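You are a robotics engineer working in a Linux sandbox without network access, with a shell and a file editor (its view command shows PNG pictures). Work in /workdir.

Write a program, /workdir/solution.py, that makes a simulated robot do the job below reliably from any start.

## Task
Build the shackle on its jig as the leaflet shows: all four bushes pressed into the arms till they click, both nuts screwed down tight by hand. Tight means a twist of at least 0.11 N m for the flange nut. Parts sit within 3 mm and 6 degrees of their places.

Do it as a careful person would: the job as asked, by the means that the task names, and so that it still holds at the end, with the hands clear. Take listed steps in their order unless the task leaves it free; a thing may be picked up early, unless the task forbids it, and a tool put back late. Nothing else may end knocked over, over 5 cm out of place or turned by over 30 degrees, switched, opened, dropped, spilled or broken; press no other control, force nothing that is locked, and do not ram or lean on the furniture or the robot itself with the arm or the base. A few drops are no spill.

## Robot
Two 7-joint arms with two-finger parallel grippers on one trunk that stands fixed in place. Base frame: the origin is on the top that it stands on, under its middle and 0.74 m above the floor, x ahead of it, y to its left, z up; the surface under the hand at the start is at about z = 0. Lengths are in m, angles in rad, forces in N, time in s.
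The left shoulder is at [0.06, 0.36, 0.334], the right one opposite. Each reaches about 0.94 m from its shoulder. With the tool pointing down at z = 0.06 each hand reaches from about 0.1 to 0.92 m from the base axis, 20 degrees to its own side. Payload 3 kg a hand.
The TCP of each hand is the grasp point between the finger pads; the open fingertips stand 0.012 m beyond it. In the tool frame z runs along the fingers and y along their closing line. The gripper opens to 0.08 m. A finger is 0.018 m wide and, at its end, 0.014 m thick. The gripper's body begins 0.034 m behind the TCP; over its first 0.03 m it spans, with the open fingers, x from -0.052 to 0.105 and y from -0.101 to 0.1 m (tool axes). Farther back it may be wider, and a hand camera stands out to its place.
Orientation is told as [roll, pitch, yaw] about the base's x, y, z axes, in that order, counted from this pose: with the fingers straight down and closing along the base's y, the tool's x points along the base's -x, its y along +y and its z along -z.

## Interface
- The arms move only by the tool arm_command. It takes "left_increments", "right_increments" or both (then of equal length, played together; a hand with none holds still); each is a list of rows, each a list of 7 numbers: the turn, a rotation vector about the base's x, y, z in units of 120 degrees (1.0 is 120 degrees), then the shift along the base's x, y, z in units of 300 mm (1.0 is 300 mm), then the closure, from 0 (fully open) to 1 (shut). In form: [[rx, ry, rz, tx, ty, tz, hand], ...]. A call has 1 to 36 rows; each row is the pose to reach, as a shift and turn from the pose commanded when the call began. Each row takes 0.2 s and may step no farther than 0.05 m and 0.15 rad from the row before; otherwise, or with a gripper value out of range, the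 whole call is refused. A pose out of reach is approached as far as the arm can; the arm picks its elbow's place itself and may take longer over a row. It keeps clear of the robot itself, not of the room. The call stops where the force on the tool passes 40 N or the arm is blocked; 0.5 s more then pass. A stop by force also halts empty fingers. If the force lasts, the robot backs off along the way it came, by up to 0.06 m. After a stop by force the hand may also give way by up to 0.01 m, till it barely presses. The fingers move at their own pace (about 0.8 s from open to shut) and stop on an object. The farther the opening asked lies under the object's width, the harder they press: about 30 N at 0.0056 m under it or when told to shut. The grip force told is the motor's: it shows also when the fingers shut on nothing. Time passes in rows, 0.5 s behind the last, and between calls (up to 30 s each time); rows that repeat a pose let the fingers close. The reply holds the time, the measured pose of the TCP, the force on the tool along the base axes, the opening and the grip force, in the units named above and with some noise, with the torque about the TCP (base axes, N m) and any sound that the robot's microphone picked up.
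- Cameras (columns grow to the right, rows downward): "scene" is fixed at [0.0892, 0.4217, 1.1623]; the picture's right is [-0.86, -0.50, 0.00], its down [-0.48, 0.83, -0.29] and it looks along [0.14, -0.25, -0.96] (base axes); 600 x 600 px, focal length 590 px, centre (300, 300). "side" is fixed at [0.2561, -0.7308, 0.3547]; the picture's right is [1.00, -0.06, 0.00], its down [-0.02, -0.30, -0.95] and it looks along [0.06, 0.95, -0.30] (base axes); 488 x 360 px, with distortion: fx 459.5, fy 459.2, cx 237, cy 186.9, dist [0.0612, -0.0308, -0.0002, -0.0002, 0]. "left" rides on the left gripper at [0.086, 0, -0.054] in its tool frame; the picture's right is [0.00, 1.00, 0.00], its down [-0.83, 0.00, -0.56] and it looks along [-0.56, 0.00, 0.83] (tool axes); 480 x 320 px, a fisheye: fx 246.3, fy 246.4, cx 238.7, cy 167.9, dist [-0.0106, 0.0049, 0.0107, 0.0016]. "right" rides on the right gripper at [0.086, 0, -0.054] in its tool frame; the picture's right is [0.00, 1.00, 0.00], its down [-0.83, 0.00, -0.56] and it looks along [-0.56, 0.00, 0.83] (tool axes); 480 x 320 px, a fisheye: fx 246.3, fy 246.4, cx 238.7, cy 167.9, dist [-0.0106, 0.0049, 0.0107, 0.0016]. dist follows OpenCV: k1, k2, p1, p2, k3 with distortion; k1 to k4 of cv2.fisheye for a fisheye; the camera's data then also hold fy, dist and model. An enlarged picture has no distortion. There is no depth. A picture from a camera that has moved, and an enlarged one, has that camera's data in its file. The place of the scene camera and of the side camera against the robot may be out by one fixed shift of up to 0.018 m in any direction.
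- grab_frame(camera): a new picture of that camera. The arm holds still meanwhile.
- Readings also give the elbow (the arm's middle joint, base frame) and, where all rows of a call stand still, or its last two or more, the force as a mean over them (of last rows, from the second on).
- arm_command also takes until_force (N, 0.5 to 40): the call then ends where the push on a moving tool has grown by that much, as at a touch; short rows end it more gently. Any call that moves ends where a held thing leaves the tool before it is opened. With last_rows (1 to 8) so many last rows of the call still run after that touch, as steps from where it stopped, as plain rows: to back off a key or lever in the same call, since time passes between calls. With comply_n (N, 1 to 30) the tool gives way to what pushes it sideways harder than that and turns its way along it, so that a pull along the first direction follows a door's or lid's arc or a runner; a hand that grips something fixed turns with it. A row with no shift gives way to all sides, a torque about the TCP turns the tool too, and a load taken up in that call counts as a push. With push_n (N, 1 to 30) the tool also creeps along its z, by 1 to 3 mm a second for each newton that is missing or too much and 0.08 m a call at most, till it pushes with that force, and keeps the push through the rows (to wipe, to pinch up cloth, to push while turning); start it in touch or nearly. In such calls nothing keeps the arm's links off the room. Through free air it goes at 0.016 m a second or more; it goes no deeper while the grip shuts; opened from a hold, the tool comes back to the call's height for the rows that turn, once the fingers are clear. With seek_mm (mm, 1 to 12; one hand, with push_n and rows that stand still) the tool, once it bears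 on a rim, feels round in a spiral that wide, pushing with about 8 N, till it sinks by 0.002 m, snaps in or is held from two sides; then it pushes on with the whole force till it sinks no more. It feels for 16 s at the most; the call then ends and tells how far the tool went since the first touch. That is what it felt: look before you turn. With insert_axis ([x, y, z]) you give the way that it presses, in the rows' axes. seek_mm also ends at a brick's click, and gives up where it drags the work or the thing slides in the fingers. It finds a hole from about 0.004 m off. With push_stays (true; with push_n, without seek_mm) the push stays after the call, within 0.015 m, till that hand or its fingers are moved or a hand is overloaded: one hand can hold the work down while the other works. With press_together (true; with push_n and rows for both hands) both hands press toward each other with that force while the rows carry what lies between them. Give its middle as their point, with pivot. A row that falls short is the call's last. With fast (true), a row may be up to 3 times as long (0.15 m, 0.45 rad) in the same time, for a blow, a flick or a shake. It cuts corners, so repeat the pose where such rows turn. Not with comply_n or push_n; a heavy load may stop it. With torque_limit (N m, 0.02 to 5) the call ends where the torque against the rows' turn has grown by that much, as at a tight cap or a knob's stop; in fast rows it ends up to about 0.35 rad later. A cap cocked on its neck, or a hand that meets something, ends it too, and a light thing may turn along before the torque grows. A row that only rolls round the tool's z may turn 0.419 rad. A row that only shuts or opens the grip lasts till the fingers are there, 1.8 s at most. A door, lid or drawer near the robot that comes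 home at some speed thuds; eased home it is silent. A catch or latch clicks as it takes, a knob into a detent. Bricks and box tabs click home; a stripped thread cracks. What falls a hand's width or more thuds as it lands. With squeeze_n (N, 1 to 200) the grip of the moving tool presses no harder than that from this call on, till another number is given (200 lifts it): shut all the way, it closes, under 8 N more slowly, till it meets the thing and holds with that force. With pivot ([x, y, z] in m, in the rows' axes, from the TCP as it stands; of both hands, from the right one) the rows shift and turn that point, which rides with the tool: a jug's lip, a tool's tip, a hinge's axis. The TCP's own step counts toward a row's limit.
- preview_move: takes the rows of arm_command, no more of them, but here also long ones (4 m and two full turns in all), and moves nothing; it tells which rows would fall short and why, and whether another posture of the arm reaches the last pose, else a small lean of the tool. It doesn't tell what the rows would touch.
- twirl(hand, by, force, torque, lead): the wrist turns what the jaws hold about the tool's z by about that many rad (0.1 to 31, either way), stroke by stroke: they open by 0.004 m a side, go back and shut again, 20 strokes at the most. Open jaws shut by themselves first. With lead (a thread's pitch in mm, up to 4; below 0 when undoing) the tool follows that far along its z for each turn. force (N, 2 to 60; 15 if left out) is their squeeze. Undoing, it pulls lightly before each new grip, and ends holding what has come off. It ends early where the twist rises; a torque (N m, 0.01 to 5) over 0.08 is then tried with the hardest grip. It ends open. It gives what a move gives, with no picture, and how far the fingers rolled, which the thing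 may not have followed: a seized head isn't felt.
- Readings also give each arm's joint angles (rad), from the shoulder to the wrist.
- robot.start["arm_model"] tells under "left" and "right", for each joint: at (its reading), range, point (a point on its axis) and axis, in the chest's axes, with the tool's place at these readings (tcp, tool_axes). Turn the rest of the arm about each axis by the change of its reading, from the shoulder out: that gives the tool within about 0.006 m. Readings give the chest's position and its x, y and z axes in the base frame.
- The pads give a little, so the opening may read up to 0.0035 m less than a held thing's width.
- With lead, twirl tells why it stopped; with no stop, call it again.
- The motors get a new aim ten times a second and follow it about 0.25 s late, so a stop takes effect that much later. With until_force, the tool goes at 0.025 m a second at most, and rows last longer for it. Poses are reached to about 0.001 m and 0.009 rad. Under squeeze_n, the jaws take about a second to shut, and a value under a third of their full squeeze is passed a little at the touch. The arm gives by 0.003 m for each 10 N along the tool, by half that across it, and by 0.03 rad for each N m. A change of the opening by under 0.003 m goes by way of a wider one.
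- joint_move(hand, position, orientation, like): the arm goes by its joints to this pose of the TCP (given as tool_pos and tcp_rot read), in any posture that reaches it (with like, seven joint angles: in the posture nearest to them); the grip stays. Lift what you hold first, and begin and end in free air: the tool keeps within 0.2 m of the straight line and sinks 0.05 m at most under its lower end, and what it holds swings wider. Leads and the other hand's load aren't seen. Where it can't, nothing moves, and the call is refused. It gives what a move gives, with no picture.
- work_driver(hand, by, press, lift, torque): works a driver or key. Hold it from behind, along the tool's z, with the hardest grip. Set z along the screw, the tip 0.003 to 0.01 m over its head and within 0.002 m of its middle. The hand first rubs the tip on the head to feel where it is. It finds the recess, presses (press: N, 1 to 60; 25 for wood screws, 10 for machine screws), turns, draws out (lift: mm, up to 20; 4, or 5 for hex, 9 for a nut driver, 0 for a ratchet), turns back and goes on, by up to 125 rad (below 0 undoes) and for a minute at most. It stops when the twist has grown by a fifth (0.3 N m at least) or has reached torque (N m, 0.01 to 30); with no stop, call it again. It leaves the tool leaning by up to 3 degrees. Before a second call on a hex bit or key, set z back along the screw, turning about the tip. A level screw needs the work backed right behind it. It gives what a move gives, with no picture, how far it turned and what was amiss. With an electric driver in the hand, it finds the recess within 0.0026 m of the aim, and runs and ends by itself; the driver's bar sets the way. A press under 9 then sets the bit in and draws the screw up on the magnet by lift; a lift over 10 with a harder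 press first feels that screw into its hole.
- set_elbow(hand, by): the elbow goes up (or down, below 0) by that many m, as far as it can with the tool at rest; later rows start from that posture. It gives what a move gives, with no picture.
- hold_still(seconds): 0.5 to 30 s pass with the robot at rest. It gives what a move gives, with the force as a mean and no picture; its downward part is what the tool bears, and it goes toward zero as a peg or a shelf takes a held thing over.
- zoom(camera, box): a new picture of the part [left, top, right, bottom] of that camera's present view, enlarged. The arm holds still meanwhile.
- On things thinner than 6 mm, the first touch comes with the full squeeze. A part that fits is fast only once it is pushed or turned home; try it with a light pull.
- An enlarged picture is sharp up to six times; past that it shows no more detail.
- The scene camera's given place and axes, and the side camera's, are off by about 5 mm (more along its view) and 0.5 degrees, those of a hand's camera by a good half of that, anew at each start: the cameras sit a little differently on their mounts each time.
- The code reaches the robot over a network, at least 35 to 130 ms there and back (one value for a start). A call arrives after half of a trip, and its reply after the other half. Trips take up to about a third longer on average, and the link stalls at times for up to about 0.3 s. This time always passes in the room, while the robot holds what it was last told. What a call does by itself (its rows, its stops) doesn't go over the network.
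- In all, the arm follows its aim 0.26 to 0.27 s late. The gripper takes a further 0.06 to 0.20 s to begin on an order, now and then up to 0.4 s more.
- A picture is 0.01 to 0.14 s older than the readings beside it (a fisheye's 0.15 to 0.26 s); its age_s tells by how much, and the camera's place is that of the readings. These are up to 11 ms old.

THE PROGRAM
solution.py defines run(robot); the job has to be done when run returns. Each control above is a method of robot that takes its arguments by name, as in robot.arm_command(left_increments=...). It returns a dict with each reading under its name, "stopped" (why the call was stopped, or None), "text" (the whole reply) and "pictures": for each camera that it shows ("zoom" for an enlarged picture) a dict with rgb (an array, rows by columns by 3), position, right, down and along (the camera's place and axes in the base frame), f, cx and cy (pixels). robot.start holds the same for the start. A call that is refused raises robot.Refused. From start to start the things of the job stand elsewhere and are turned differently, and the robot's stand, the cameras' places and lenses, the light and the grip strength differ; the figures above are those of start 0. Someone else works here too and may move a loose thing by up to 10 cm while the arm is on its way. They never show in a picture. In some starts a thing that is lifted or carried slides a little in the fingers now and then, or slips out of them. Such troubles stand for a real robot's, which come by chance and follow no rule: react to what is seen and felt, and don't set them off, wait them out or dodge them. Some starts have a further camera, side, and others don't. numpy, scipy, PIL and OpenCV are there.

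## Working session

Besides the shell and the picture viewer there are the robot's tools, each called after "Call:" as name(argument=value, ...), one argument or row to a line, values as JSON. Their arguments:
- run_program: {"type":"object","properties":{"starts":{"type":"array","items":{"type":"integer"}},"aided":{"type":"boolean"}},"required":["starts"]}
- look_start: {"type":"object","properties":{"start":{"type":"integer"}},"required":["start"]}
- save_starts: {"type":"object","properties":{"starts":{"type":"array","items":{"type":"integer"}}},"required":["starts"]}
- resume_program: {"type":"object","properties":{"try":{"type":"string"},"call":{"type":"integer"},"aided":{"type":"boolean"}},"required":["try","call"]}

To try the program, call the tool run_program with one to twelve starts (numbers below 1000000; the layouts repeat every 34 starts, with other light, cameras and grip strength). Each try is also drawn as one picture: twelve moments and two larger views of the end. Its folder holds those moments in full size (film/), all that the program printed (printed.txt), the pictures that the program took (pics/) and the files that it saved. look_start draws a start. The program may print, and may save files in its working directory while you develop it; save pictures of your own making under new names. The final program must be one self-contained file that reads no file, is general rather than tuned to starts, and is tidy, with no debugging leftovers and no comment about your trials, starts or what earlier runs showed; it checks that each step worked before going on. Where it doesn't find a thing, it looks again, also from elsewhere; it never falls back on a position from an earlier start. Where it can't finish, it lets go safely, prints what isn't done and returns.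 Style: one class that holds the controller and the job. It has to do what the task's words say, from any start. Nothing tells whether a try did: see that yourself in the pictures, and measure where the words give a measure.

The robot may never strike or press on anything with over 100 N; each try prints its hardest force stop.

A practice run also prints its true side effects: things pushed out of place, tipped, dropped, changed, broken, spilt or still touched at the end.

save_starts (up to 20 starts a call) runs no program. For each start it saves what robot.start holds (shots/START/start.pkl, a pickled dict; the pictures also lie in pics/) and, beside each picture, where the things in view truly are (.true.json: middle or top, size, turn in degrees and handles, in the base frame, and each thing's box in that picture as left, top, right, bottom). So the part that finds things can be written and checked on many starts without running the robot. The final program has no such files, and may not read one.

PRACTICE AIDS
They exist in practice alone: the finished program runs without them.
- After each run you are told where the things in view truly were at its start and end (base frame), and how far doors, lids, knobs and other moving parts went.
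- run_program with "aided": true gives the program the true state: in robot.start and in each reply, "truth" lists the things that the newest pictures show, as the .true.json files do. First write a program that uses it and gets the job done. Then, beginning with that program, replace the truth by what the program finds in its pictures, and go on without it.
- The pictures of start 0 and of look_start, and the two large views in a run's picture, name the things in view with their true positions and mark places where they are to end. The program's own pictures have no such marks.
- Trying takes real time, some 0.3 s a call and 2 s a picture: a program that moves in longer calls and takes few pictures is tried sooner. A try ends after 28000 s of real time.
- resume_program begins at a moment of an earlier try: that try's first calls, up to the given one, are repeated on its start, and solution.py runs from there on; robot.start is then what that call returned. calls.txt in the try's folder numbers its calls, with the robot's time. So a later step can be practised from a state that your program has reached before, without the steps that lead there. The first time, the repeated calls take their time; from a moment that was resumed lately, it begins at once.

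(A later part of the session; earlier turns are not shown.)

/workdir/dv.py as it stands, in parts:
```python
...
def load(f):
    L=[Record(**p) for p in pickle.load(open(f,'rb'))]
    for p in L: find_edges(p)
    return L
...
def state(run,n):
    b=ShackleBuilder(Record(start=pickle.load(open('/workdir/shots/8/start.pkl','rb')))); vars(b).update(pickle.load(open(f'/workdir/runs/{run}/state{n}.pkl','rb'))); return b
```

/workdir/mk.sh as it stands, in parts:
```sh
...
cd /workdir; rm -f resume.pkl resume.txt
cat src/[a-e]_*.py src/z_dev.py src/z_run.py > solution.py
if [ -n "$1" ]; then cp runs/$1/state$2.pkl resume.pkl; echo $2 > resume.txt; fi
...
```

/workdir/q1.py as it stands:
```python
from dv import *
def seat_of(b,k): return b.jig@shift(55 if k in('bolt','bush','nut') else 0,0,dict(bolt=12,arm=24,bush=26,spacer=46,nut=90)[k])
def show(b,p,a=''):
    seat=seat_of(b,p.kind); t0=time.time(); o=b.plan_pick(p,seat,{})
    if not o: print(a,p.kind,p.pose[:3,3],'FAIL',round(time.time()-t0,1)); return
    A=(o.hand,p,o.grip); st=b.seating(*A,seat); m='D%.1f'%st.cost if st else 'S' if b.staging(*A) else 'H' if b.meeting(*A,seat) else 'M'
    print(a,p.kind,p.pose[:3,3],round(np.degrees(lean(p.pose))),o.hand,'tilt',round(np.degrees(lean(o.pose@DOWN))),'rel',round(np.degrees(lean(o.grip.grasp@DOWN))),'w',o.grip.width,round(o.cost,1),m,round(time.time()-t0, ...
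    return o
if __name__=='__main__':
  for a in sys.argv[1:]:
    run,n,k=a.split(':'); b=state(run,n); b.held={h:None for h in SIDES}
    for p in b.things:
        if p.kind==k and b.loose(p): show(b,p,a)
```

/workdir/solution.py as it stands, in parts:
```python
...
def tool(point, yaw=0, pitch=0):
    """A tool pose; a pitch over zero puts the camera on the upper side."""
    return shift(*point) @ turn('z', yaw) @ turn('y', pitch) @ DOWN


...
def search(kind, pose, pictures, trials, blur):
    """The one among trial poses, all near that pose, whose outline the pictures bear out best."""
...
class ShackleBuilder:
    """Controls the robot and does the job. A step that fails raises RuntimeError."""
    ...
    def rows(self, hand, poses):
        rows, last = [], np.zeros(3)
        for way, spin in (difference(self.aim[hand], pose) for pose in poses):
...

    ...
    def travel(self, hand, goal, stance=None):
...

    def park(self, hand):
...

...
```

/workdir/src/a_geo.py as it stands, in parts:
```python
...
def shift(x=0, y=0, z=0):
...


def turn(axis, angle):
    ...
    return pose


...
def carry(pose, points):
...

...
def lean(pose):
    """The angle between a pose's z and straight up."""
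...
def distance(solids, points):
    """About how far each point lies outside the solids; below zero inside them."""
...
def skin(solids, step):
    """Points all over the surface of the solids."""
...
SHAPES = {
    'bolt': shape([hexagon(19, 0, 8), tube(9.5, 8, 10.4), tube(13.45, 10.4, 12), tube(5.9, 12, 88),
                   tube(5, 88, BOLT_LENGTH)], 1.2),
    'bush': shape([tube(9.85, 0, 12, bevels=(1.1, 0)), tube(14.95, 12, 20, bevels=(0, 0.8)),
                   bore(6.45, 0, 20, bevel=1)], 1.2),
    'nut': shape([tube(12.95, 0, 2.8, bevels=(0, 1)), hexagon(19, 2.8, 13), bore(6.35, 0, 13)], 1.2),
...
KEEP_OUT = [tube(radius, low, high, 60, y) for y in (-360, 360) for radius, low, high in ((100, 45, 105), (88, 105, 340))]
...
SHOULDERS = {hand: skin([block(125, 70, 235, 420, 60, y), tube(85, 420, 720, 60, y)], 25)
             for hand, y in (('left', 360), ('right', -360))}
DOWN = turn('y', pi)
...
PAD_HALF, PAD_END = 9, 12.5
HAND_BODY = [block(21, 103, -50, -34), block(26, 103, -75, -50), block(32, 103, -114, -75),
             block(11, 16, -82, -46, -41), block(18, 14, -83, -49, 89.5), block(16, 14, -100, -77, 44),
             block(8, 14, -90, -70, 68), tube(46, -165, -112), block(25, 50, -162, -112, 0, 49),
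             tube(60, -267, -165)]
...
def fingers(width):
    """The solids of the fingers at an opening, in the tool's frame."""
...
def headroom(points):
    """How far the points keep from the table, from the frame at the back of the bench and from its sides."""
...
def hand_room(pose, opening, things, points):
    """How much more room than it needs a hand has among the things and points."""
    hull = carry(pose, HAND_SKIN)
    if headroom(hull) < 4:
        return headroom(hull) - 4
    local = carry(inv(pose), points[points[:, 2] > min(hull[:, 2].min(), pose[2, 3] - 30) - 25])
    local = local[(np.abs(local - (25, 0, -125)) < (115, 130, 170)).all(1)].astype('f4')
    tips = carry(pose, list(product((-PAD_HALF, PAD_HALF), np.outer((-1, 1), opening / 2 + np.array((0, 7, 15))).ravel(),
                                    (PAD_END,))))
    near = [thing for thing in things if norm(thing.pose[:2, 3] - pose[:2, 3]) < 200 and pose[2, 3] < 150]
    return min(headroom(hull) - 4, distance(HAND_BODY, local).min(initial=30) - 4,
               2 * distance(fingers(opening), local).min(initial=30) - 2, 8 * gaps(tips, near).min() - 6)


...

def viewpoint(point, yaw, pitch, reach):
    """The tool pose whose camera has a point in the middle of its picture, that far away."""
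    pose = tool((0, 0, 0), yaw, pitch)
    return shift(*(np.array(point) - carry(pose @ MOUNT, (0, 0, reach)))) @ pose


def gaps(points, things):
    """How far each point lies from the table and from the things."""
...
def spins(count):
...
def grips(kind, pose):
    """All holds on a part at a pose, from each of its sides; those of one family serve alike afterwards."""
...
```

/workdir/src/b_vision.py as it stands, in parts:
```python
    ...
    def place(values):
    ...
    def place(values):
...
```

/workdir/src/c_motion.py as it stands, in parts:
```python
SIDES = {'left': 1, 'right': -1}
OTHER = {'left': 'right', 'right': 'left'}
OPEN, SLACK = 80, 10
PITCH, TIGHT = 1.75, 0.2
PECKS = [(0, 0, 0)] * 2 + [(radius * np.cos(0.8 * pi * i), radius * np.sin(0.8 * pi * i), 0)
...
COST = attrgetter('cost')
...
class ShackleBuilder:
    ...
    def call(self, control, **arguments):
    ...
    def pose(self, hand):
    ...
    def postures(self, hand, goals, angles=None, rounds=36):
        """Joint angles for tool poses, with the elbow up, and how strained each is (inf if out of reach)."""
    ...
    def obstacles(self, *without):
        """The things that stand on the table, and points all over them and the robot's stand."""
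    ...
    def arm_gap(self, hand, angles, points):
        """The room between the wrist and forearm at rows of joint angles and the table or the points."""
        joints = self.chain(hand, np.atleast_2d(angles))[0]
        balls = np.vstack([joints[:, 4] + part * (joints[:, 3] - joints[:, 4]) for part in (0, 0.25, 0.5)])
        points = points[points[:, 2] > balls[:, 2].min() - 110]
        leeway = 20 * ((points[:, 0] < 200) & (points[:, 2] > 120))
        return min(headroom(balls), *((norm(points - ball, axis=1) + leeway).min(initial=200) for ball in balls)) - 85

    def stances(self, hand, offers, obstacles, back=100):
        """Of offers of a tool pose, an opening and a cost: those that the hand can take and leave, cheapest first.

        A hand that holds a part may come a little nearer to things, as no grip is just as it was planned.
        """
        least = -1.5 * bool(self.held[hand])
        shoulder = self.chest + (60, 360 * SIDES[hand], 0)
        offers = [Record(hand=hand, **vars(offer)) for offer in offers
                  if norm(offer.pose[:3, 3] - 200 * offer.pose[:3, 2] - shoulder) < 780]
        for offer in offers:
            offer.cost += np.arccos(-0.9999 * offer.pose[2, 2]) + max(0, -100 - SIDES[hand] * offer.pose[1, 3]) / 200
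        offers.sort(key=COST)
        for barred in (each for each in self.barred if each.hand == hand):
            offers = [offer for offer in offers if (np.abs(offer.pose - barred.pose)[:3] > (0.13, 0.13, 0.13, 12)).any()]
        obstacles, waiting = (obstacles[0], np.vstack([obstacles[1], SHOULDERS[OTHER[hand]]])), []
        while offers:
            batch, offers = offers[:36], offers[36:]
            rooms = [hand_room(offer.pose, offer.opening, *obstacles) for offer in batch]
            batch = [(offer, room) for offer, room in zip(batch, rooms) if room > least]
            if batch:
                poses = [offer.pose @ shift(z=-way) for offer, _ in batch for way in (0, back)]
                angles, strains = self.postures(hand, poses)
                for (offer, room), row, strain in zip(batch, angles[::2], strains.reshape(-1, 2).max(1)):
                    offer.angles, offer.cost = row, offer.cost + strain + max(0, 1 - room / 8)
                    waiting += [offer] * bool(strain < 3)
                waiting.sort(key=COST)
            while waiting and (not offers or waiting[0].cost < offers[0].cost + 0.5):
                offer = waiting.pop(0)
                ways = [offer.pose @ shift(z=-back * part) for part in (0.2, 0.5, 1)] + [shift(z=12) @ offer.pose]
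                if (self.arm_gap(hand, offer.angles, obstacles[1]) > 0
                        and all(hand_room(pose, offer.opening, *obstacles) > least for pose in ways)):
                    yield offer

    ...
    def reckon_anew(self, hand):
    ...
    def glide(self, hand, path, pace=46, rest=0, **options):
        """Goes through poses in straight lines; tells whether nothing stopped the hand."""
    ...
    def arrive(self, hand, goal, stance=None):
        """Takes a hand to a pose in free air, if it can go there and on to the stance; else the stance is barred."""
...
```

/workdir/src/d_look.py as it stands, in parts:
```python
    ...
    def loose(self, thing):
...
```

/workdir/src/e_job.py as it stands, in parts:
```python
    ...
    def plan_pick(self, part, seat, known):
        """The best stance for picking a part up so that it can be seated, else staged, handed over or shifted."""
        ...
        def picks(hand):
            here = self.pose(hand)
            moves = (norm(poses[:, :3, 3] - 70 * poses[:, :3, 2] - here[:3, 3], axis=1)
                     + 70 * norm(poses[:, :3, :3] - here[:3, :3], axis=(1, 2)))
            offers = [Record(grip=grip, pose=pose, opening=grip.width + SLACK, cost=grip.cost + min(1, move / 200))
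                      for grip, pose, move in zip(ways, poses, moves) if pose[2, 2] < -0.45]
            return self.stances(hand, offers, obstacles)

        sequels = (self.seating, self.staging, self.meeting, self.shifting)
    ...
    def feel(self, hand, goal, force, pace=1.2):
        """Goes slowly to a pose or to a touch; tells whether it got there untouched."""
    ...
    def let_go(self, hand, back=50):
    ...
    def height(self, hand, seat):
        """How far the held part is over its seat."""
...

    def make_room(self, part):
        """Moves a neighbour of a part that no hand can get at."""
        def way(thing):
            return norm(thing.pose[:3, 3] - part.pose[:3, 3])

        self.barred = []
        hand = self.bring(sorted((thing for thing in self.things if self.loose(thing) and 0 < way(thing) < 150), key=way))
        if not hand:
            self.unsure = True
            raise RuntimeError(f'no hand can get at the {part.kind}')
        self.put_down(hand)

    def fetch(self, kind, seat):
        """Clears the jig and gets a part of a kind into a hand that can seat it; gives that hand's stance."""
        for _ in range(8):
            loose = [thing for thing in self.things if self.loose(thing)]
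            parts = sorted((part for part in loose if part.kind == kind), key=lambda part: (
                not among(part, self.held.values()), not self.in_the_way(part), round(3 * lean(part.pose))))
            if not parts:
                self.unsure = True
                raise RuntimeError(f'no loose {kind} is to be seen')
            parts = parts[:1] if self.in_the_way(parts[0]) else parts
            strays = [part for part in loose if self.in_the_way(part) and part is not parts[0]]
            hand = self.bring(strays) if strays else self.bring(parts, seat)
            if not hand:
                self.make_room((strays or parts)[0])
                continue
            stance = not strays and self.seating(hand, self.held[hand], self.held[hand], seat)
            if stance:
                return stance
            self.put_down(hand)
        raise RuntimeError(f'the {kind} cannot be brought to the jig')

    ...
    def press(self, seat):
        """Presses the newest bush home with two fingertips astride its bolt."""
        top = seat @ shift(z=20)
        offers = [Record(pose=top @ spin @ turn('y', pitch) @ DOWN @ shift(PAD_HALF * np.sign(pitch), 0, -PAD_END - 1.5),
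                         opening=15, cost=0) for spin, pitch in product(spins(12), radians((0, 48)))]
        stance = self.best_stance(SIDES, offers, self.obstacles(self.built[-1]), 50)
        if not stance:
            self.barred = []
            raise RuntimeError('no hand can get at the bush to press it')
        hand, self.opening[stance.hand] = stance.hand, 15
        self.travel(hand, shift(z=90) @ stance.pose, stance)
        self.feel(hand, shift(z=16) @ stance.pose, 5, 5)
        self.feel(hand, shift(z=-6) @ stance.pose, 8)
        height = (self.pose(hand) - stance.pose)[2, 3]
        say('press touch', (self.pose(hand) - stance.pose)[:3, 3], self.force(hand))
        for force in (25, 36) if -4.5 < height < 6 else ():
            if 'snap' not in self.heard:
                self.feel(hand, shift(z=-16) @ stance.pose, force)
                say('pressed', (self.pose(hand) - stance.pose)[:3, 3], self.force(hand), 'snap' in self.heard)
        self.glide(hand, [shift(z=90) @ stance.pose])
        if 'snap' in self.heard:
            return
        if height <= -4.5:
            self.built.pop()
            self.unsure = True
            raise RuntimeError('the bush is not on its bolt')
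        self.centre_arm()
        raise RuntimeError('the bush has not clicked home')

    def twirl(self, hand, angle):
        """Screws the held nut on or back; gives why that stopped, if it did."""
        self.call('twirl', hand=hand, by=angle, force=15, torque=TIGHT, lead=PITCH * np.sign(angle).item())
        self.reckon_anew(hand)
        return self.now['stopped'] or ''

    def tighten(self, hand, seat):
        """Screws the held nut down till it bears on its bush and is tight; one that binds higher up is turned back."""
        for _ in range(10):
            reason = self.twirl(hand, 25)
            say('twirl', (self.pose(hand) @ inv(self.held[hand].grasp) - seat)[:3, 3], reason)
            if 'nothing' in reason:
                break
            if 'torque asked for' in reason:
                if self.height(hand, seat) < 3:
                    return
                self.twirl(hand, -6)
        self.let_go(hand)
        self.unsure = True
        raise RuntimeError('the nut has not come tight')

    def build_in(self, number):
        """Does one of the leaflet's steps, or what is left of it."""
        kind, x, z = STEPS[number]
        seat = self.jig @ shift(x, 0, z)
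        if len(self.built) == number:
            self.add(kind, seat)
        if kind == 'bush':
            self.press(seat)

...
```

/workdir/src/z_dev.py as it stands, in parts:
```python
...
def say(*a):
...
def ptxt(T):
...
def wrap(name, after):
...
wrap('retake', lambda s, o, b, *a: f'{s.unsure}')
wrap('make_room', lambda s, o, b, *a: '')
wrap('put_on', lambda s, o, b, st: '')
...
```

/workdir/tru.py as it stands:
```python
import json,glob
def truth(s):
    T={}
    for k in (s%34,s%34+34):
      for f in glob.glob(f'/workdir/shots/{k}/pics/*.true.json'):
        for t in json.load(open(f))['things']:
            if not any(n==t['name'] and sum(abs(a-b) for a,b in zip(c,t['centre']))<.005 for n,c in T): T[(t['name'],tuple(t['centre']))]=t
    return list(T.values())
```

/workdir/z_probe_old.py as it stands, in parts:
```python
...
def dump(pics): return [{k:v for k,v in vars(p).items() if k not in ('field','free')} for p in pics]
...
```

```bash
cd /workdir; python - <<'E'
import re
def sub(f,a,b):
    s=open(f).read(); assert s.count(a)==1,(f,a,s.count(a)); open(f,'w').write(s.replace(a,b))
sub('src/a_geo.py','''    if headroom(hull) < 4:
        return headroom(hull) - 4
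''','''    rough = min(headroom(hull), distance(KEEP_OUT, hull[::2]).min() + 2, gaps(hull[hull[:, 2] < 14], things).min(initial=9) + 4)
    if rough < 2:
        return rough - 4
''')
sub('src/a_geo.py','''    rough = min(headroom(hull), distance(KEEP_OUT, hull[::2]).min() + 2, gaps(hull[hull[:, 2] < 14], things).min(initial=9) + 4)
    if rough < 2:
        return rough - 4
''','''    rough = min(headroom(hull), distance(KEEP_OUT, hull[::2]).min() + 2)
    if rough < 2:
        return rough - 4
''')
sub('src/a_geo.py','''def viewpoint(''','''def touches(point, opening, pitches, count):
    """Offers of tool poses, from so many sides, whose fingertips come down on a point."""
    return [Record(pose=shift(*point) @ spin @ turn('y', pitch) @ DOWN @ shift(PAD_HALF * np.sign(pitch), 0, -PAD_END - 1.5),
                   opening=opening, cost=0) for spin, pitch in product(spins(count), radians(pitches))]


def viewpoint(''')
sub('src/c_motion.py','''    def stances(self, hand, offers, obstacles, back=100):
        """Of offers of a tool pose, an opening and a cost: those that the hand can take and leave, cheapest first.

        A hand that holds a part may come a little nearer to things, as no grip is just as it was planned.
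        """
        least = -1.5 * bool(self.held[hand])
''','''    def stances(self, hand, offers, obstacles, back=100, tight=False):
        """Of offers of a tool pose, an opening and a cost: those that the hand can take and leave, cheapest first.

        Tight ones, a little nearer to things, come in too where the hand holds a part: no grip is just as planned.
        """
        least = -1.5 * bool(tight or self.held[hand])
''')
sub('src/c_motion.py','max(0, 1 - room / 8)\n','max(0, 1 - room / 8) + 2 * (room < 0)\n')
sub('src/e_job.py','return self.stances(hand, offers, obstacles)\n','return self.stances(hand, offers, obstacles, tight=True)\n')
sub('src/e_job.py','''        top = seat @ shift(z=20)
        offers = [Record(pose=top @ spin @ turn('y', pitch) @ DOWN @ shift(PAD_HALF * np.sign(pitch), 0, -PAD_END - 1.5),
                         opening=15, cost=0) for spin, pitch in product(spins(12), radians((0, 48)))]
        stance''','''        offers = touches(seat @ shift(z=20), 15, (0, 48), 12)
        stance''')
sub('src/a_geo.py','def touches(point, opening','def touches(place, opening')
sub('src/a_geo.py','whose fingertips come down on a point.','whose fingertips are just over a place.')
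sub('src/a_geo.py','pose=shift(*point) @ spin @ turn(\'y\', pitch)','pose=place @ spin @ turn(\'y\', pitch)')
s=open('src/e_job.py').read()
i=s.index('    def make_room'); j=s.index('    def fetch')
s=s[:i]+'''    def plan_drag(self, part, seat):
        """A stance with the shut fingertips on a part, and a clear way for both to where the part can be picked up."""
        start, known = part.pose, {}
        things, points = obstacles = self.obstacles(part)
        body = carry(start, SHAPES[part.kind].skin)
        top = body[body[:, 2] > body[:, 2].max() - 1.5].mean(0)
        tall, steps = cKDTree(points[points[:, 2] > 40, :2]), np.linspace(0, 1, 9)[1:]
        ways = [way for way in (carry(spin, (length, 0, 0)) for spin, length in product(spins(24), (40, 70, 100)))
                if gaps(np.vstack([body + (0, 0, 2) + step * way for step in steps]), things).min() > -1]
        offers = touches(shift(*top), 0, (-35, -25, -15, 0, 20, 35, 50), 24)
        stances = list(islice(merge(*(self.stances(hand, offers, obstacles) for hand in SIDES), key=COST), 30))
        for way in sorted(ways, key=lambda way: norm(way) / 3 - min(150, tall.query((top + way)[:2])[0]))[:16]:
            stance = next((stance for stance in stances
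                           if all(hand_room(shift(*step * way) @ stance.pose, 0, *obstacles) > 0 for step in steps)
                           and self.postures(stance.hand, [shift(*way) @ stance.pose])[1][0] < 3), None)
            part.pose = shift(*way) @ start
            found = stance and self.plan_pick(part, seat, known)
            part.pose = start
            if found:
                return stance, shift(*way)
        self.unsure = True
        raise RuntimeError(f'no hand can get at the {part.kind}')

    def drag(self, part, seat):
        """Draws a part that no hand can grip out into the open, under the tips of the shut fingers."""
        self.barred = []
        for _ in range(5):
            stance, way = self.plan_drag(part, seat)
            hand, over = stance.hand, shift(z=10) @ stance.pose
            self.opening[hand] = 0
            if self.arrive(hand, over @ shift(z=-60), stance):
                self.glide(hand, [over], pace=15)
                if not self.feel(hand, shift(z=-7) @ stance.pose, 2):
                    self.glide(hand, [way @ self.aim[hand]], pace=4, push_n=4)
                    part.pose = way @ part.pose
                self.glide(hand, [shift(z=10) @ self.pose(hand), shift(z=10) @ self.pose(hand) @ shift(z=-60)], pace=12)
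                return

'''+s[j:]
s=s.replace('self.make_room((strays or parts)[0])','self.drag((strays or parts)[0], None if strays else seat)')
i=s.index('    def twirl'); j=s.index('    def build_in')
s=s[:i]+'''    def twirl(self, hand, angle):
        """Screws the held nut on or back; gives why that stopped, if it did, and how far the fingers have rolled."""
        self.call('twirl', hand=hand, by=angle, force=15, torque=TIGHT, lead=PITCH * np.sign(angle).item())
        self.reckon_anew(hand)
        return self.now['stopped'] or '', np.copysign(self.now['fingers rolled'], angle)

    def tighten(self, hand, seat):
        """Screws the held nut down till it bears on its bush and is tight; one that binds higher up is turned back."""
        turned = 0
        for _ in range(10):
            reason, rolled = self.twirl(hand, 25)
            turned += rolled
            say('twirl', (self.pose(hand) @ inv(self.held[hand].grasp) - seat)[:3, 3], turned, reason)
            if 'nothing' in reason:
                break
            if 'torque asked for' in reason:
                if turned > THREAD or self.height(hand, seat) < 3:
                    return
                turned += self.twirl(hand, -6)[1]
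        self.let_go(hand)
        self.unsure = True
        raise RuntimeError('the nut has not come tight')

'''+s[j:]
open('src/e_job.py','w').write(s)
sub('src/c_motion.py','PITCH, TIGHT = 1.75, 0.2','PITCH, TIGHT, THREAD = 1.75, 0.2, 28')
sub('src/z_dev.py',"wrap('make_room', lambda s, o, b, *a: '')","wrap('plan_drag', lambda s, o, b, *a: f'{o[0].hand} {ptxt(o[0].pose@DOWN)} way {o[1][:2,3]}')\nwrap('drag', lambda s, o, b, *a: '')")
E
python - <<'E'
import pickle,glob
for f in glob.glob('/workdir/runs/030_start22/state*.pkl'):
    n=pickle.load(open(f,'rb'))['now']
    if 'strokes' in n['text']: print({k:v for k,v in n.items() if not k.startswith(('left','right','text'))})
E
grep -n "checkpoint\|twirl" runs/030_start22/log.txt | tail -22 | cut -c1-100 | head -14
cat > s5.py <<'E'
from q1 import *
for run,n,k,x in (('030_start7',307,'spacer',461),('030_start19',413,'bush',198),('030_start27',598,'bush',173),('030_start27',255,'spacer',0),('030_start30',127,'bolt',258)):
    b=state(run,n); b.held={h:None for h in SIDES}; b.barred=[]
    p=min((t for t in b.things if t.kind==k and b.loose(t)),key=lambda t:abs(t.pose[0,3]-x))
    show(b,p,run); t0=time.time()
    try: st,way=b.plan_drag(p,seat_of(b,k)); print('  drag',st.hand,round(np.degrees(lean(st.pose@DOWN))),st.pose[:3,2],round(st.cost,1),way[:2,3],round(time.time()-t0))
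    except RuntimeError as e: print('  ',e,round(time.time()-t0))
E
python s5.py
```

```text
105:checkpoint 331
112:checkpoint 350
119:checkpoint 369
126:checkpoint 390
141:checkpoint 431
147:checkpoint 443
148:twirl [-0.38 -0.13  6.82] 
149:twirl [-0.22  0.    3.62] 
150:twirl [0.29 0.5  2.72] the twist at the wrist rose to the torque asked for
151:checkpoint 448
166:checkpoint 487
172:checkpoint 499
173:twirl [ 0.15 -0.18  7.41] 
174:twirl [-0.45 -0.9   3.91] 
030_start7 spacer [461.36 -73.9   -0.81] FAIL 1.4
  drag right 0 [-0.  0. -1.] 0.0 [-20.    34.64] 2
030_start19 bush [198.64 340.51  13.85] 88 left tilt 42 rel 130 w 30 7.1 H 4.3 s
   no hand can get at the bush 17
030_start27 bush [ 173.37 -372.78    0.  ] FAIL 2.8
   no hand can get at the bush 1
030_start27 spacer [ 353.33 -508.87   12.14] 88 right tilt 2 rel 90 w 22.0 1.9 H 1.6 s
  drag right 15 [-0.22  0.13 -0.97] 0.5 [40.  0.] 2
030_start30 bolt [258.5  380.43  16.31] 96 left tilt 21 rel 90 w 12 8.2 H 2.5 s
  drag left 35 [-0.55 -0.15 -0.82] 1.3 [70.  0.] 5
```

```bash
cd /workdir; cat > s6.py <<'E'
from q1 import *
from s2 import parts
def diag(b,offers,ob,least=0,back=100):
    for h in SIDES:
        pts=np.vstack([ob[1],SHOULDERS[OTHER[h]]]); R=np.array([hand_room(o.pose,o.opening,ob[0],pts) for o in offers]); ok=[(o,r) for o,r in zip(offers,R) if r>least]
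        print(h,len(offers),'room ok',len(ok))
        if not ok: continue
        A,S0=b.postures(h,[o.pose for o,_ in ok]); _,S1=b.postures(h,[o.pose@shift(z=-back) for o,_ in ok])
        for i in np.argsort(np.maximum(S0,S1))[:5]:
            o,r=ok[i]; print('   r',round(r,1),A[i],S0[i].round(1),S1[i].round(1),'gap',round(b.arm_gap(h,A[i],pts)),'tilt',np.degrees(lean(o.pose@DOWN)).round(),'axis',o.pose[:3,2],'cam',o.pose[:3,0],[round(float(hand_room(p,o.opening,ob[0],pts)),1) for p in (o.pose@shift(z=-20),o.pose@shift(z=-50),o.pose@shift(z=-100),shift(z=12)@o.pose)])
if __name__=='__main__':
  for run,n,k,x in (('030_start27',598,'bush',173),('030_start19',413,'bush',198)):
    b=state(run,n); b.held={h:None for h in SIDES}; b.barred=[]
    p=min((t for t in b.things if t.kind==k and b.loose(t)),key=lambda t:abs(t.pose[0,3]-x)); ob=b.obstacles(p)
    print(run); diag(b,[Record(pose=p.pose@g.grasp,opening=g.width+SLACK) for g in grips(k,p.pose) if (p.pose@g.grasp)[2,2]<-.45],ob,-1.5)
    body = carry(p.pose, SHAPES[k].skin); top = body[body[:, 2] > body[:, 2].max() - 1.5].mean(0); print('top',top)
    diag(b,touches(shift(*top), 0, (-35, -25, -15, 0, 20, 35, 50), 24),ob)
E
python s6.py | cut -c1-200
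```

```text
030_start27
left 4212 room ok 1
   r -1.2 [ 1.26  1.17  0.06  1.02  0.49  1.15 -2.1 ] 0.2 0.1 gap -1 tilt 30.0 axis [-0.5   0.   -0.87] cam [ 0.87 -0.   -0.5 ] [5.1, 26.0, 26.0, -0.9]
right 4212 room ok 1
   r -1.2 [-2.11  1.43  1.1   2.96 -1.57  1.73 -2.29] inf 2.8 gap 31 tilt 30.0 axis [-0.5   0.   -0.87] cam [ 0.87 -0.   -0.5 ] [5.1, 26.0, 26.0, -0.9]
top [ 173.37 -372.78   20.  ]
left 168 room ok 0
right 168 room ok 0
030_start19
left 3002 room ok 2
   r -1.4 [ 0.98  0.39 -0.81  2.96  0.92  0.88 -0.36] 2.0 0.5 gap 48 tilt 42.0 axis [-0.6  -0.31 -0.74] cam [-0.66 -0.34  0.67] [4.0, 12.2, 26.0, -1.2]
   r -1.1 [ 0.99  0.39 -0.82  2.96  0.92  0.88 -0.36] 2.0 0.5 gap 48 tilt 42.0 axis [-0.6  -0.31 -0.74] cam [-0.66 -0.34  0.67] [5.5, 13.1, 26.0, 0.3]
right 3002 room ok 2
   r -1.4 [1.16 1.39 0.23 0.64 0.27 1.65 0.74] inf inf gap 42 tilt 42.0 axis [-0.6  -0.31 -0.74] cam [-0.66 -0.34  0.67] [4.0, 12.2, 23.8, -1.2]
   r -1.1 [1.16 1.38 0.23 0.65 0.27 1.64 0.74] inf inf gap 42 tilt 42.0 axis [-0.6  -0.31 -0.74] cam [-0.66 -0.34  0.67] [5.5, 13.1, 23.8, 0.3]
top [184.97 333.49  29.16]
left 168 room ok 9
   r 8.0 [ 0.23  0.2  -0.    2.92 -0.03  0.9  -0.  ] 0.7 0.0 gap 59 tilt 50.0 axis [-0.74  0.2  -0.64] cam [-0.62  0.17  0.77] [17.0, 26.0, 26.0, 7.8]
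   r 6.9 [0.11 0.2  0.   2.92 0.11 0.89 0.  ] 0.7 0.0 gap 58 tilt 50.0 axis [-0.77  0.   -0.64] cam [-0.64  0.    0.77] [15.4, 26.0, 26.0, 6.7]
   r 5.9 [ 0.36  0.19 -0.01  2.93 -0.17  0.89 -0.01] 0.8 0.0 gap 57 tilt 50.0 axis [-0.66  0.38 -0.64] cam [-0.56  0.32  0.77] [13.5, 26.0, 26.0, 5.7]
   r 5.8 [-0.02  0.19  0.01  2.94  0.25  0.88  0.01] 0.9 0.0 gap 53 tilt 50.0 axis [-0.74 -0.2  -0.64] cam [-0.62 -0.17  0.77] [12.6, 26.0, 26.0, 5.8]
   r 6.4 [ 0.49  0.19 -0.02  2.95 -0.31  0.88 -0.01] 1.0 0.0 gap 51 tilt 50.0 axis [-0.54  0.54 -0.64] cam [-0.45  0.45  0.77] [11.1, 25.8, 26.0, 6.2]
right 168 room ok 9
   r 5.1 [ 1.22  1.    0.07  1.28  0.58  1.14 -2.21] 0.2 0.2 gap 17 tilt 35.0 axis [-0.57  0.   -0.82] cam [ 0.82 -0.   -0.57] [12.2, 26.0, 26.0, 10.5]
   r 5.7 [ 1.21  0.92  0.08  1.46  0.7   0.93 -2.1 ] 0.2 0.2 gap 15 tilt 35.0 axis [-0.55  0.15 -0.82] cam [ 0.79 -0.21 -0.57] [12.2, 26.0, 26.0, 15.3]
   r 6.5 [ 1.21  0.86  0.11  1.59  0.83  0.72 -1.99] 0.3 0.2 gap 16 tilt 35.0 axis [-0.5   0.29 -0.82] cam [ 0.71 -0.41 -0.57] [12.1, 26.0, 26.0, 11.4]
   r 8.0 [1.13 1.   0.1  1.37 0.9  1.12 0.89] 0.3 0.2 gap 56 tilt 50.0 axis [-0.74  0.2  -0.64] cam [-0.62  0.17  0.77] [17.0, 26.0, 26.0, 7.8]
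   r 5.9 [1.13 0.9  0.13 1.56 1.1  0.88 0.9 ] 0.3 0.3 gap 47 tilt 50.0 axis [-0.66  0.38 -0.64] cam [-0.56  0.32  0.77] [13.5, 23.2, 23.2, 5.7]
```

```bash
cd /workdir; cat runs/0{29,30}_start*/texts.txt | grep "would fall" | cut -c1-330 | awk '{k=$0; gsub(/[0-9.-]+/,"",k); if(!(k in s)){s[k]=1; print}}' | head; cat runs/0{29,30}_start*/texts.txt | grep -c "would fall"; cat runs/0{29,30}_start*/texts.txt | grep -c "preview"; ls *.py | tr '\n' ' '
```

```text
134 preview_move left hand would fall short: row 9, 10, 11, 12, 13 (row 9: joint 1 at its end (1 is at the shoulder); short by 0.036 m and 0.14 rad; another posture of the arm reaches the last pose)
135 preview_move left hand would fall short: row 8, 9, 10, 11, 12, 13 (row 8: joint 1 at its end (1 is at the shoulder); short by 0.006 m and 0.017 rad; another posture of the arm reaches the last pose)
272 preview_move right hand would fall short: row 8, 9, 10, 11, 12, 13, 14, 15, 16 (row 8: the arm would meet the robot's body; short by 0.04 m and 0.175 rad; another posture of the arm reaches the last pose)
257 preview_move left hand would fall short: row 11 (row 11: the arm would meet the other arm; short by 0.023 m and 0.035 rad; another posture of the arm reaches the last pose)
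268 preview_move left hand would fall short: row 11, 12 (row 11: the arm is stretched; short by 0.006 m and 0.0 rad; another posture of the arm reaches the last pose)
586 preview_move left hand would fall short: row 3, 4 (row 3: the arm would meet the other arm; short by 0.011 m and 0.035 rad; another posture of the arm reaches the last pose)
587 preview_move left hand would fall short: row 3, 4, 5, 6 (row 3: the arm would meet the other arm; short by 0.01 m and 0.035 rad; another posture of the arm reaches the last pose)
590 preview_move left hand would fall short: row 4, 5, 6, 7, 8, 9, 10 (row 4: the arm would meet the other arm; short by 0.011 m and 0.017 rad; another posture of the arm reaches the last pose)
36
2327
c1.py c2.py c3.py c4.py dv.py e1.py eng0.py f1.py fitjig.py fitparts.py g1.py g2.py g3.py g4.py g5.py g6.py g7.py g8.py lib0.py mo0.py mont.py mos.py mt.py n1.py n2.py p1.py p2.py p3.py p4.py q1.py q2.py q3.py q4.py q5.py q6.py r1.py r2.py r3.py s1.py s2.py s3.py s4.py s5.py s6.py sh.py solution.py t1.py t2.py t3.py t4.py t5.py t6.py t7.py t8.py tab.py tru.py z_probe_old.py z_run_main.py 
```

```bash
cd /workdir; cat > z_probe2.py <<'E'

import pickle,re
def run(robot):
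    b=ShackleBuilder(robot); out=[]; rng=np.random.default_rng(0)
    def first(hand,poses):
        t=robot.preview_move(**b.rows(hand,poses))['text']
        m=re.search(r'\(row (\d+): ([^;]*);',t)
        return (int(m.group(1))-1,m.group(2)) if 'would fall short' in t and m else (None,'')
    def probe(hand,centre,azs,n):
        for i in range(n):
            az=radians(rng.uniform(*azs)); z=rng.choice((15,25,35)); d=np.array((np.cos(az),np.sin(az),0))
            spin=rng.choice((0,180,0,180,90,-90,rng.uniform(-180,180),rng.uniform(-180,180))); tilt=rng.uniform(0,60); side=rng.uniform(-.6,.6)*rng.integers(2)
            R=turn('z',az+side)@turn('y',radians(tilt))@turn('z',radians(spin))@DOWN
            if R[2,2]>0 or R[:2,2]@d[:2]>0.01: R=turn('z',az+side)@turn('y',-radians(tilt))@turn('z',radians(spin))@DOWN
            b.opening[hand]=rng.choice((20,40))
            P=lambda r: shift(*(np.array((*centre,z))+r*d))@R
            rs=np.arange(300,50,-8); lead=[shift(z=100)@P(330)]
            k,why=first(hand,lead+[P(r) for r in rs])
            if k is None or k<2: out.append((hand,centre,None,why)); continue
            fine=np.arange(rs[k-2],rs[k-2]-12,-1)
            j,why2=first(hand,lead+[P(r) for r in rs[:k-1:2]]+[P(r) for r in fine])
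            j=None if j is None else j-1-len(rs[:k-1:2])
            if j is not None and j>=0: out.append((hand,centre,P(fine[j]),why2,b.opening[hand]))
        b.opening[hand]=80
    b.park('left'); b.travel('right',tool((420,-300,250)))
    probe('right',(60,-360),(-50,80),260); probe('right',(0,0),(-60,10),140); probe('right',(60,360),(-80,0),100)
    pickle.dump(out,open('probe.pkl','wb')); print(len(out))
E
cat src/[a-e]_*.py z_probe2.py > solution.py; rm -f resume.*
```

```text
(no output)
```

Call:
run_program(
  starts=[8],
)

```text
start 8: the program ran to its end; ended at 67 s after 885 calls; force stops 0; side effects: none; picture: runs/031_start8/film.png
truly, at the start (base frame, m): shackle arm middle [0.352, 0.507, 0.027], turned -80.0 degrees; shackle arm middle [0.442, -0.03, 0.027], turned -87.0 degrees; shackle bolt middle [0.192, 0.238, 0.046], turned -108.0 degrees; shackle bolt middle [0.156, 0.123, 0.046], turned -14.0 degrees; twin spacer middle [0.397, 0.172, 0.011], turned 87.0 degrees; flanged bush middle [0.202, 0.582, 0.022], turned -59.0 degrees; flanged bush middle [0.187, 0.504, 0.022], turned -89.0 degrees; flanged bush middle [0.171, -0.057, 0.01], turned -107.0 degrees; flanged bush middle [0.308, -0.146, 0.022], turned 60.0 degrees; flange nut middle [0.38, 0.317, 0.007], turned 49.0 degrees; flange nut middle [0.221, 0.036, 0.007], turned -19.0 degrees; leaflet middle [0.625, 0.235, 0.133], turned -87.0 degrees; bolt kit board middle [0.281, 0.494, 0.01], turned -80.0 degrees; spacer kit board middle [0.37, -0.033, 0.01], turned -87.0 degrees
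truly, at the end (base frame, m): shackle arm middle [0.352, 0.507, 0.027], turned -80.0 degrees; shackle arm middle [0.442, -0.03, 0.027], turned -87.0 degrees; shackle bolt middle [0.192, 0.238, 0.046], turned -108.0 degrees; shackle bolt middle [0.156, 0.123, 0.046], turned -14.0 degrees; twin spacer middle [0.397, 0.172, 0.011], turned 87.0 degrees; flanged bush middle [0.202, 0.582, 0.022], turned -59.0 degrees; flanged bush middle [0.187, 0.504, 0.022], turned -89.0 degrees; flanged bush middle [0.171, -0.057, 0.01], turned -107.0 degrees; flanged bush middle [0.308, -0.146, 0.022], turned 60.0 degrees; flange nut middle [0.38, 0.317, 0.007], turned 49.0 degrees; flange nut middle [0.221, 0.036, 0.007], turned -19.0 degrees; spacer kit board middle [0.37, -0.033, 0.01], turned -87.0 degrees
473
```

```bash
cd /workdir; cat > s7.py <<'E'
from dv import *
from collections import Counter
D=pickle.load(open('runs/031_start8/probe.pkl','rb'))
print(Counter((d[1],d[2] is not None,d[3][:32]) for d in D))
names=['palm','mid','top','box','cam','stalk1','stalk2','l7','pilot','wrist']
SK=[skin([s],4) for s in HAND_BODY]
for c in ((60,-360),(60,360),(0,0)):
    rows=[]
    for d in D:
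        if d[1]==c and d[2] is not None and ('body' in d[3] or 'other arm' in d[3] or 'itself' in d[3]):
            P=d[2]; r=[]
            for s in SK+[skin(fingers(d[4]),4)]:
                q=carry(P,s); k=norm(q[:,:2]-c,axis=1); r.append((k.min(),q[k.argmin(),2]))
            r=np.array(r); i=r[:,0].argmin(); v=P[:2,3]-c
            rows.append(((names+['fing'])[i],r[i,0],r[i,1],np.degrees(lean(P@DOWN)),P[:2,0]@v/norm(v),norm(v),np.degrees(np.arctan2(v[1],v[0])),P[2,3]))
    print(c,len(rows))
    for n in names+['fing']:
        R=sorted([r for r in rows if r[0]==n],key=lambda r:r[2])
        if R: print(' ',n,len(R),' '.join(f'z{r[2]:.0f}:{r[1]:.0f}(t{r[3]:.0f})' for r in R[::max(1,len(R)//22)]))
E
python s7.py
```

```text
Counter({((60, -360), True, "the arm would meet the robot's b"): 167, ((0, 0), True, "the arm would meet the robot's b"): 83, ((60, 360), True, "the arm would meet the robot's b"): 59, ((60, -360), False, "the arm would meet the robot's b"): 35, ((0, 0), False, "the arm would meet the robot's b"): 30, ((60, -360), True, 'joint 4, 7 at its end (1 is at t'): 21, ((60, -360), True, 'joint 4 at its end (1 is at the '): 13, ((0, 0), False, ''): 13, ((60, 360), False, 'joint 7 at its end (1 is at the '): 12, ((60, 360), False, 'the arm is stretched'): 8, ((60, -360), False, 'joint 2, 7 at its end (1 is at t'): 7, ((60, 360), False, "the arm would meet the robot's b"): 6, ((60, 360), True, 'the arm would meet the other arm'): 5, ((60, -360), True, 'joint 4, 6 at its end (1 is at t'): 4, ((0, 0), False, 'joint 2, 4 at its end (1 is at t'): 3, ((0, 0), False, 'joint 4 at its end (1 is at the '): 2, ((60, -360), False, 'joint 7 at its end (1 is at the '): 1, ((0, 0), False, 'joint 4, 7 at its end (1 is at t'): 1, ((0, 0), True, 'joint 3, 7 at its end (1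 is at t'): 1, ((60, 360), False, 'joint 4 at its end (1 is at the '): 1, ((60, 360), False, 'joint 2, 7 at its end (1 is at t'): 1})
(60, -360) 167
  palm 75 z50:96(t0) z61:92(t7) z67:92(t4) z76:88(t16) z81:95(t19) z84:89(t15) z86:94(t16) z88:95(t17) z92:90(t27) z95:90(t29) z97:92(t23) z99:97(t39) z103:95(t36) z106:91(t30) z108:88(t41) z111:89(t31) z113:84(t28) z118:107(t53) z119:112(t56) z122:89(t35) z123:101(t47) z126:97(t50) z129:90(t41) z135:93(t49) z137:103(t52)
  mid 2 z81:94(t4) z85:89(t11)
  top 4 z98:90(t5) z108:88(t5) z110:93(t0) z116:85(t3)
  box 3 z75:101(t5) z77:164(t8) z85:182(t5)
  cam 58 z65:88(t1) z74:102(t0) z77:98(t1) z88:97(t2) z97:95(t19) z98:96(t14) z101:92(t22) z111:91(t30) z116:94(t26) z117:90(t35) z122:88(t23) z123:90(t42) z126:93(t26) z128:92(t36) z129:86(t50) z131:91(t29) z131:85(t56) z131:82(t40) z132:92(t57) z133:89(t42) z136:92(t48) z138:92(t49) z139:90(t37) z140:90(t38) z140:93(t52) z141:90(t40) z143:91(t42) z151:92(t54) z152:93(t57)
  wrist 1 z200:92(t0)
  fing 24 z11:93(t41) z12:199(t42) z16:68(t57) z21:101(t41) z23:91(t39) z23:84(t47) z24:80(t49) z25:107(t51) z25:81(t54) z26:84(t56) z26:88(t59) z27:94(t48) z27:103(t53) z28:95(t52) z31:91(t58) z34:94(t51) z35:105(t45) z35:93(t55) z36:98(t54) z36:102(t57) z45:101(t39) z48:107(t58) z49:97(t55) z56:107(t56)
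(60, 360) 64
  palm 19 z75:98(t9) z84:139(t15) z92:94(t13) z98:105(t49) z101:95(t26) z101:94(t30) z103:91(t28) z114:94(t36) z115:104(t48) z118:107(t52) z119:111(t55) z121:113(t60) z127:99(t52) z127:108(t52) z132:95(t45) z132:97(t44) z133:92(t46) z134:104(t48) z141:110(t55)
  top 1 z115:90(t9)
  box 11 z67:99(t7) z68:102(t8) z70:101(t11) z73:101(t15) z76:100(t21) z83:101(t14) z86:101(t19) z88:101(t8) z92:103(t32) z92:100(t14) z93:102(t36)
  cam 17 z81:97(t10) z82:99(t10) z85:99(t12) z89:98(t14) z95:96(t18) z100:92(t21) z101:100(t9) z109:93(t28) z115:91(t33) z115:92(t34) z116:240(t39) z119:89(t28) z128:92(t27) z129:94(t50) z132:92(t40) z138:93(t49) z145:92(t44)
  wrist 1 z183:100(t3)
  fing 15 z10:100(t37) z11:99(t38) z12:93(t43) z13:87(t48) z21:101(t38) z26:89(t58) z26:102(t59) z31:102(t39) z31:100(t39) z32:110(t48) z33:107(t46) z34:94(t51) z36:96(t58) z50:104(t57) z50:103(t51)
(0, 0) 83
  palm 29 z59:26(t6) z70:40(t1) z77:25(t10) z79:24(t18) z84:111(t25) z88:21(t23) z96:58(t32) z97:32(t31) z98:16(t17) z105:30(t29) z105:26(t24) z108:43(t40) z109:24(t25) z110:46(t43) z115:51(t49) z116:51(t51) z118:36(t41) z119:233(t55) z120:19(t33) z120:53(t54) z121:38(t43) z122:57(t58) z124:19(t37) z124:19(t37) z128:23(t40) z128:24(t41) z128:40(t54) z129:18(t42) z130:30(t58)
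  mid 2 z105:17(t12) z116:28(t27)
  top 4 z94:57(t2) z101:46(t1) z118:76(t6) z129:20(t11)
  box 12 z66:30(t6) z80:31(t27) z81:30(t13) z86:31(t20) z89:30(t26) z89:39(t25) z91:48(t32) z96:24(t20) z98:45(t27) z99:43(t24) z102:37(t32) z102:47(t34)
  cam 24 z85:23(t12) z87:20(t7) z90:20(t3) z91:47(t17) z91:17(t10) z92:19(t16) z93:16(t17) z95:19(t6) z96:29(t17) z99:14(t21) z99:16(t21) z100:24(t18) z106:3(t26) z109:24(t6) z112:15(t30) z114:12(t23) z115:29(t15) z116:3(t34) z116:24(t30) z120:1(t29) z129:10(t34) z141:32(t54) z142:15(t28) z146:22(t45)
  wrist 2 z192:24(t2) z193:28(t3)
  fing 10 z11:36(t39) z16:34(t58) z18:40(t53) z22:46(t54) z22:43(t43) z26:48(t56) z27:51(t36) z38:54(t59) z47:40(t56) z49:40(t59)
```

```bash
cd /workdir; cat > ed.py <<'E'
def sub(f,a,b):
    f='/workdir/src/'+f; s=open(f).read(); assert s.count(a)==1,(f,a,s.count(a)); open(f,'w').write(s.replace(a,b))
def cut(f,a,b,new):
    f='/workdir/src/'+f; s=open(f).read(); i=s.index(a); j=s.index(b,i); open(f,'w').write(s[:i]+new+s[j:])
E
python - <<'E'
from ed import *
sub('c_motion.py','leeway = 20 * ((points[:, 0] < 200) & (points[:, 2] > 120))','leeway = np.where(np.abs(points[:, 1]) > 200, 32, 20) * ((points[:, 0] < 200) & (points[:, 2] > 120))')
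cut('e_job.py','    def plan_drag','    def drag','''    def plan_drag(self, part, seat):
        """A stance with the shut fingertips on a part, and a clear way for both to where the part can be picked up."""
        start, known, steps = part.pose, {}, np.linspace(0, 1, 9)
        things, points = obstacles = self.obstacles(part)
        body, tall = carry(start, SHAPES[part.kind].skin), cKDTree(points[points[:, 2] > 40, :2])
        top = body[body[:, 2] > body[:, 2].max() - 1.5].mean(0)
        offers = touches(shift(*top), 0, (-35, -25, -15, 0, 20, 35, 50), 24)
        stances = list(islice(merge(*(self.stances(hand, offers, obstacles) for hand in SIDES), key=COST), 30))
        ways = []
        for way in (carry(spin, (length, 0, 0)) for spin, length in product(spins(24), (40, 70, 100))):
            room = [gaps(body + (0, 0, 4) + step * way, things).min() for step in steps]
            if min(room) > min(room[0], 3) - 0.7:
                beside = gaps((body + way) * (1, 1, 0) + (0, 0, 20), things).min()
                ways.append(Record(way=way, cost=norm(way) / 3 - 3 * beside - min(150, tall.query((top + way)[:2])[0])))
        for way in (each.way for each in sorted(ways, key=COST)[:16]):
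            stance = next((stance for stance in stances
                           if all(hand_room(shift(*step * way) @ stance.pose, 0, *obstacles) > 0 for step in steps)
                           and self.postures(stance.hand, [shift(*way) @ stance.pose])[1][0] < 3), None)
            part.pose = shift(*way) @ start
            found = stance and self.plan_pick(part, seat, known)
            print(way,bool(stance),found and found.cost)
            part.pose = start
            if found:
                return stance, shift(*way)
        self.unsure = True
        raise RuntimeError(f'no hand can get at the {part.kind}')

''')
E
python s5.py
```

```text
030_start7 spacer [461.36 -73.9   -0.81] FAIL 2.0
[ 0. 40.  0.] True 2.1196656258598523
  drag right 0 [-0.  0. -1.] 0.0 [ 0. 40.] 8
030_start19 bush [198.64 340.51  13.85] 88 left tilt 42 rel 130 w 30 7.1 H 5.2 s
[  -0. -100.    0.] True None
[-25.88 -96.59   0.  ] True None
[-18.12 -67.61   0.  ] True None
[ -0. -70.   0.] True None
[-10.35 -38.64   0.  ] True None
[-20.   -34.64   0.  ] True None
[-50.  -86.6   0. ] True None
[-35.   -60.62   0.  ] True None
[-28.28 -28.28   0.  ] False None
[-34.64  20.     0.  ] False None
[-38.64 -10.35   0.  ] False None
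[ -0. -40.   0.] True None
[-38.64  10.35   0.  ] False None
[-28.28  28.28   0.  ] False None
[-40.   0.   0.] False None
[-34.64 -20.     0.  ] False None
   no hand can get at the bush 25
030_start27 bush [ 173.37 -372.78    0.  ] 0 left tilt 30 rel 30 w 30 7.3 D1.9 3.1 s
[  -0. -100.    0.] False None
[ 10.35 -38.64   0.  ] False None
[ -0. -70.   0.] False None
[ 18.12 -67.61   0.  ] False None
[ -0. -40.   0.] False None
[ 25.88 -96.59   0.  ] False None
[  0. 100.   0.] False None
[-25.88 -96.59   0.  ] False None
[10.35 38.64  0.  ] False None
[ 35.   -60.62   0.  ] False None
[ 0. 70.  0.] False None
[ 20.   -34.64   0.  ] False None
[ 0. 40.  0.] False None
[-10.35 -38.64   0.  ] False None
[-18.12 -67.61   0.  ] False None
[ 28.28 -28.28   0.  ] False None
   no hand can get at the bush 4
030_start27 spacer [ 353.33 -508.87   12.14] 88 right tilt 2 rel 90 w 22.0 1.9 H 1.6 s
[-34.64 -20.     0.  ] True 1.949984974792872
  drag right 15 [-0.22  0.13 -0.97] 0.5 [-34.64 -20.  ] 6
030_start30 bolt [258.5  380.43  16.31] 96 left tilt 21 rel 90 w 12 8.2 H 4.3 s
[67.61 18.12  0.  ] True 3.7168864599674163
  drag left 35 [-0.55 -0.15 -0.82] 1.3 [67.61 18.12] 9
```

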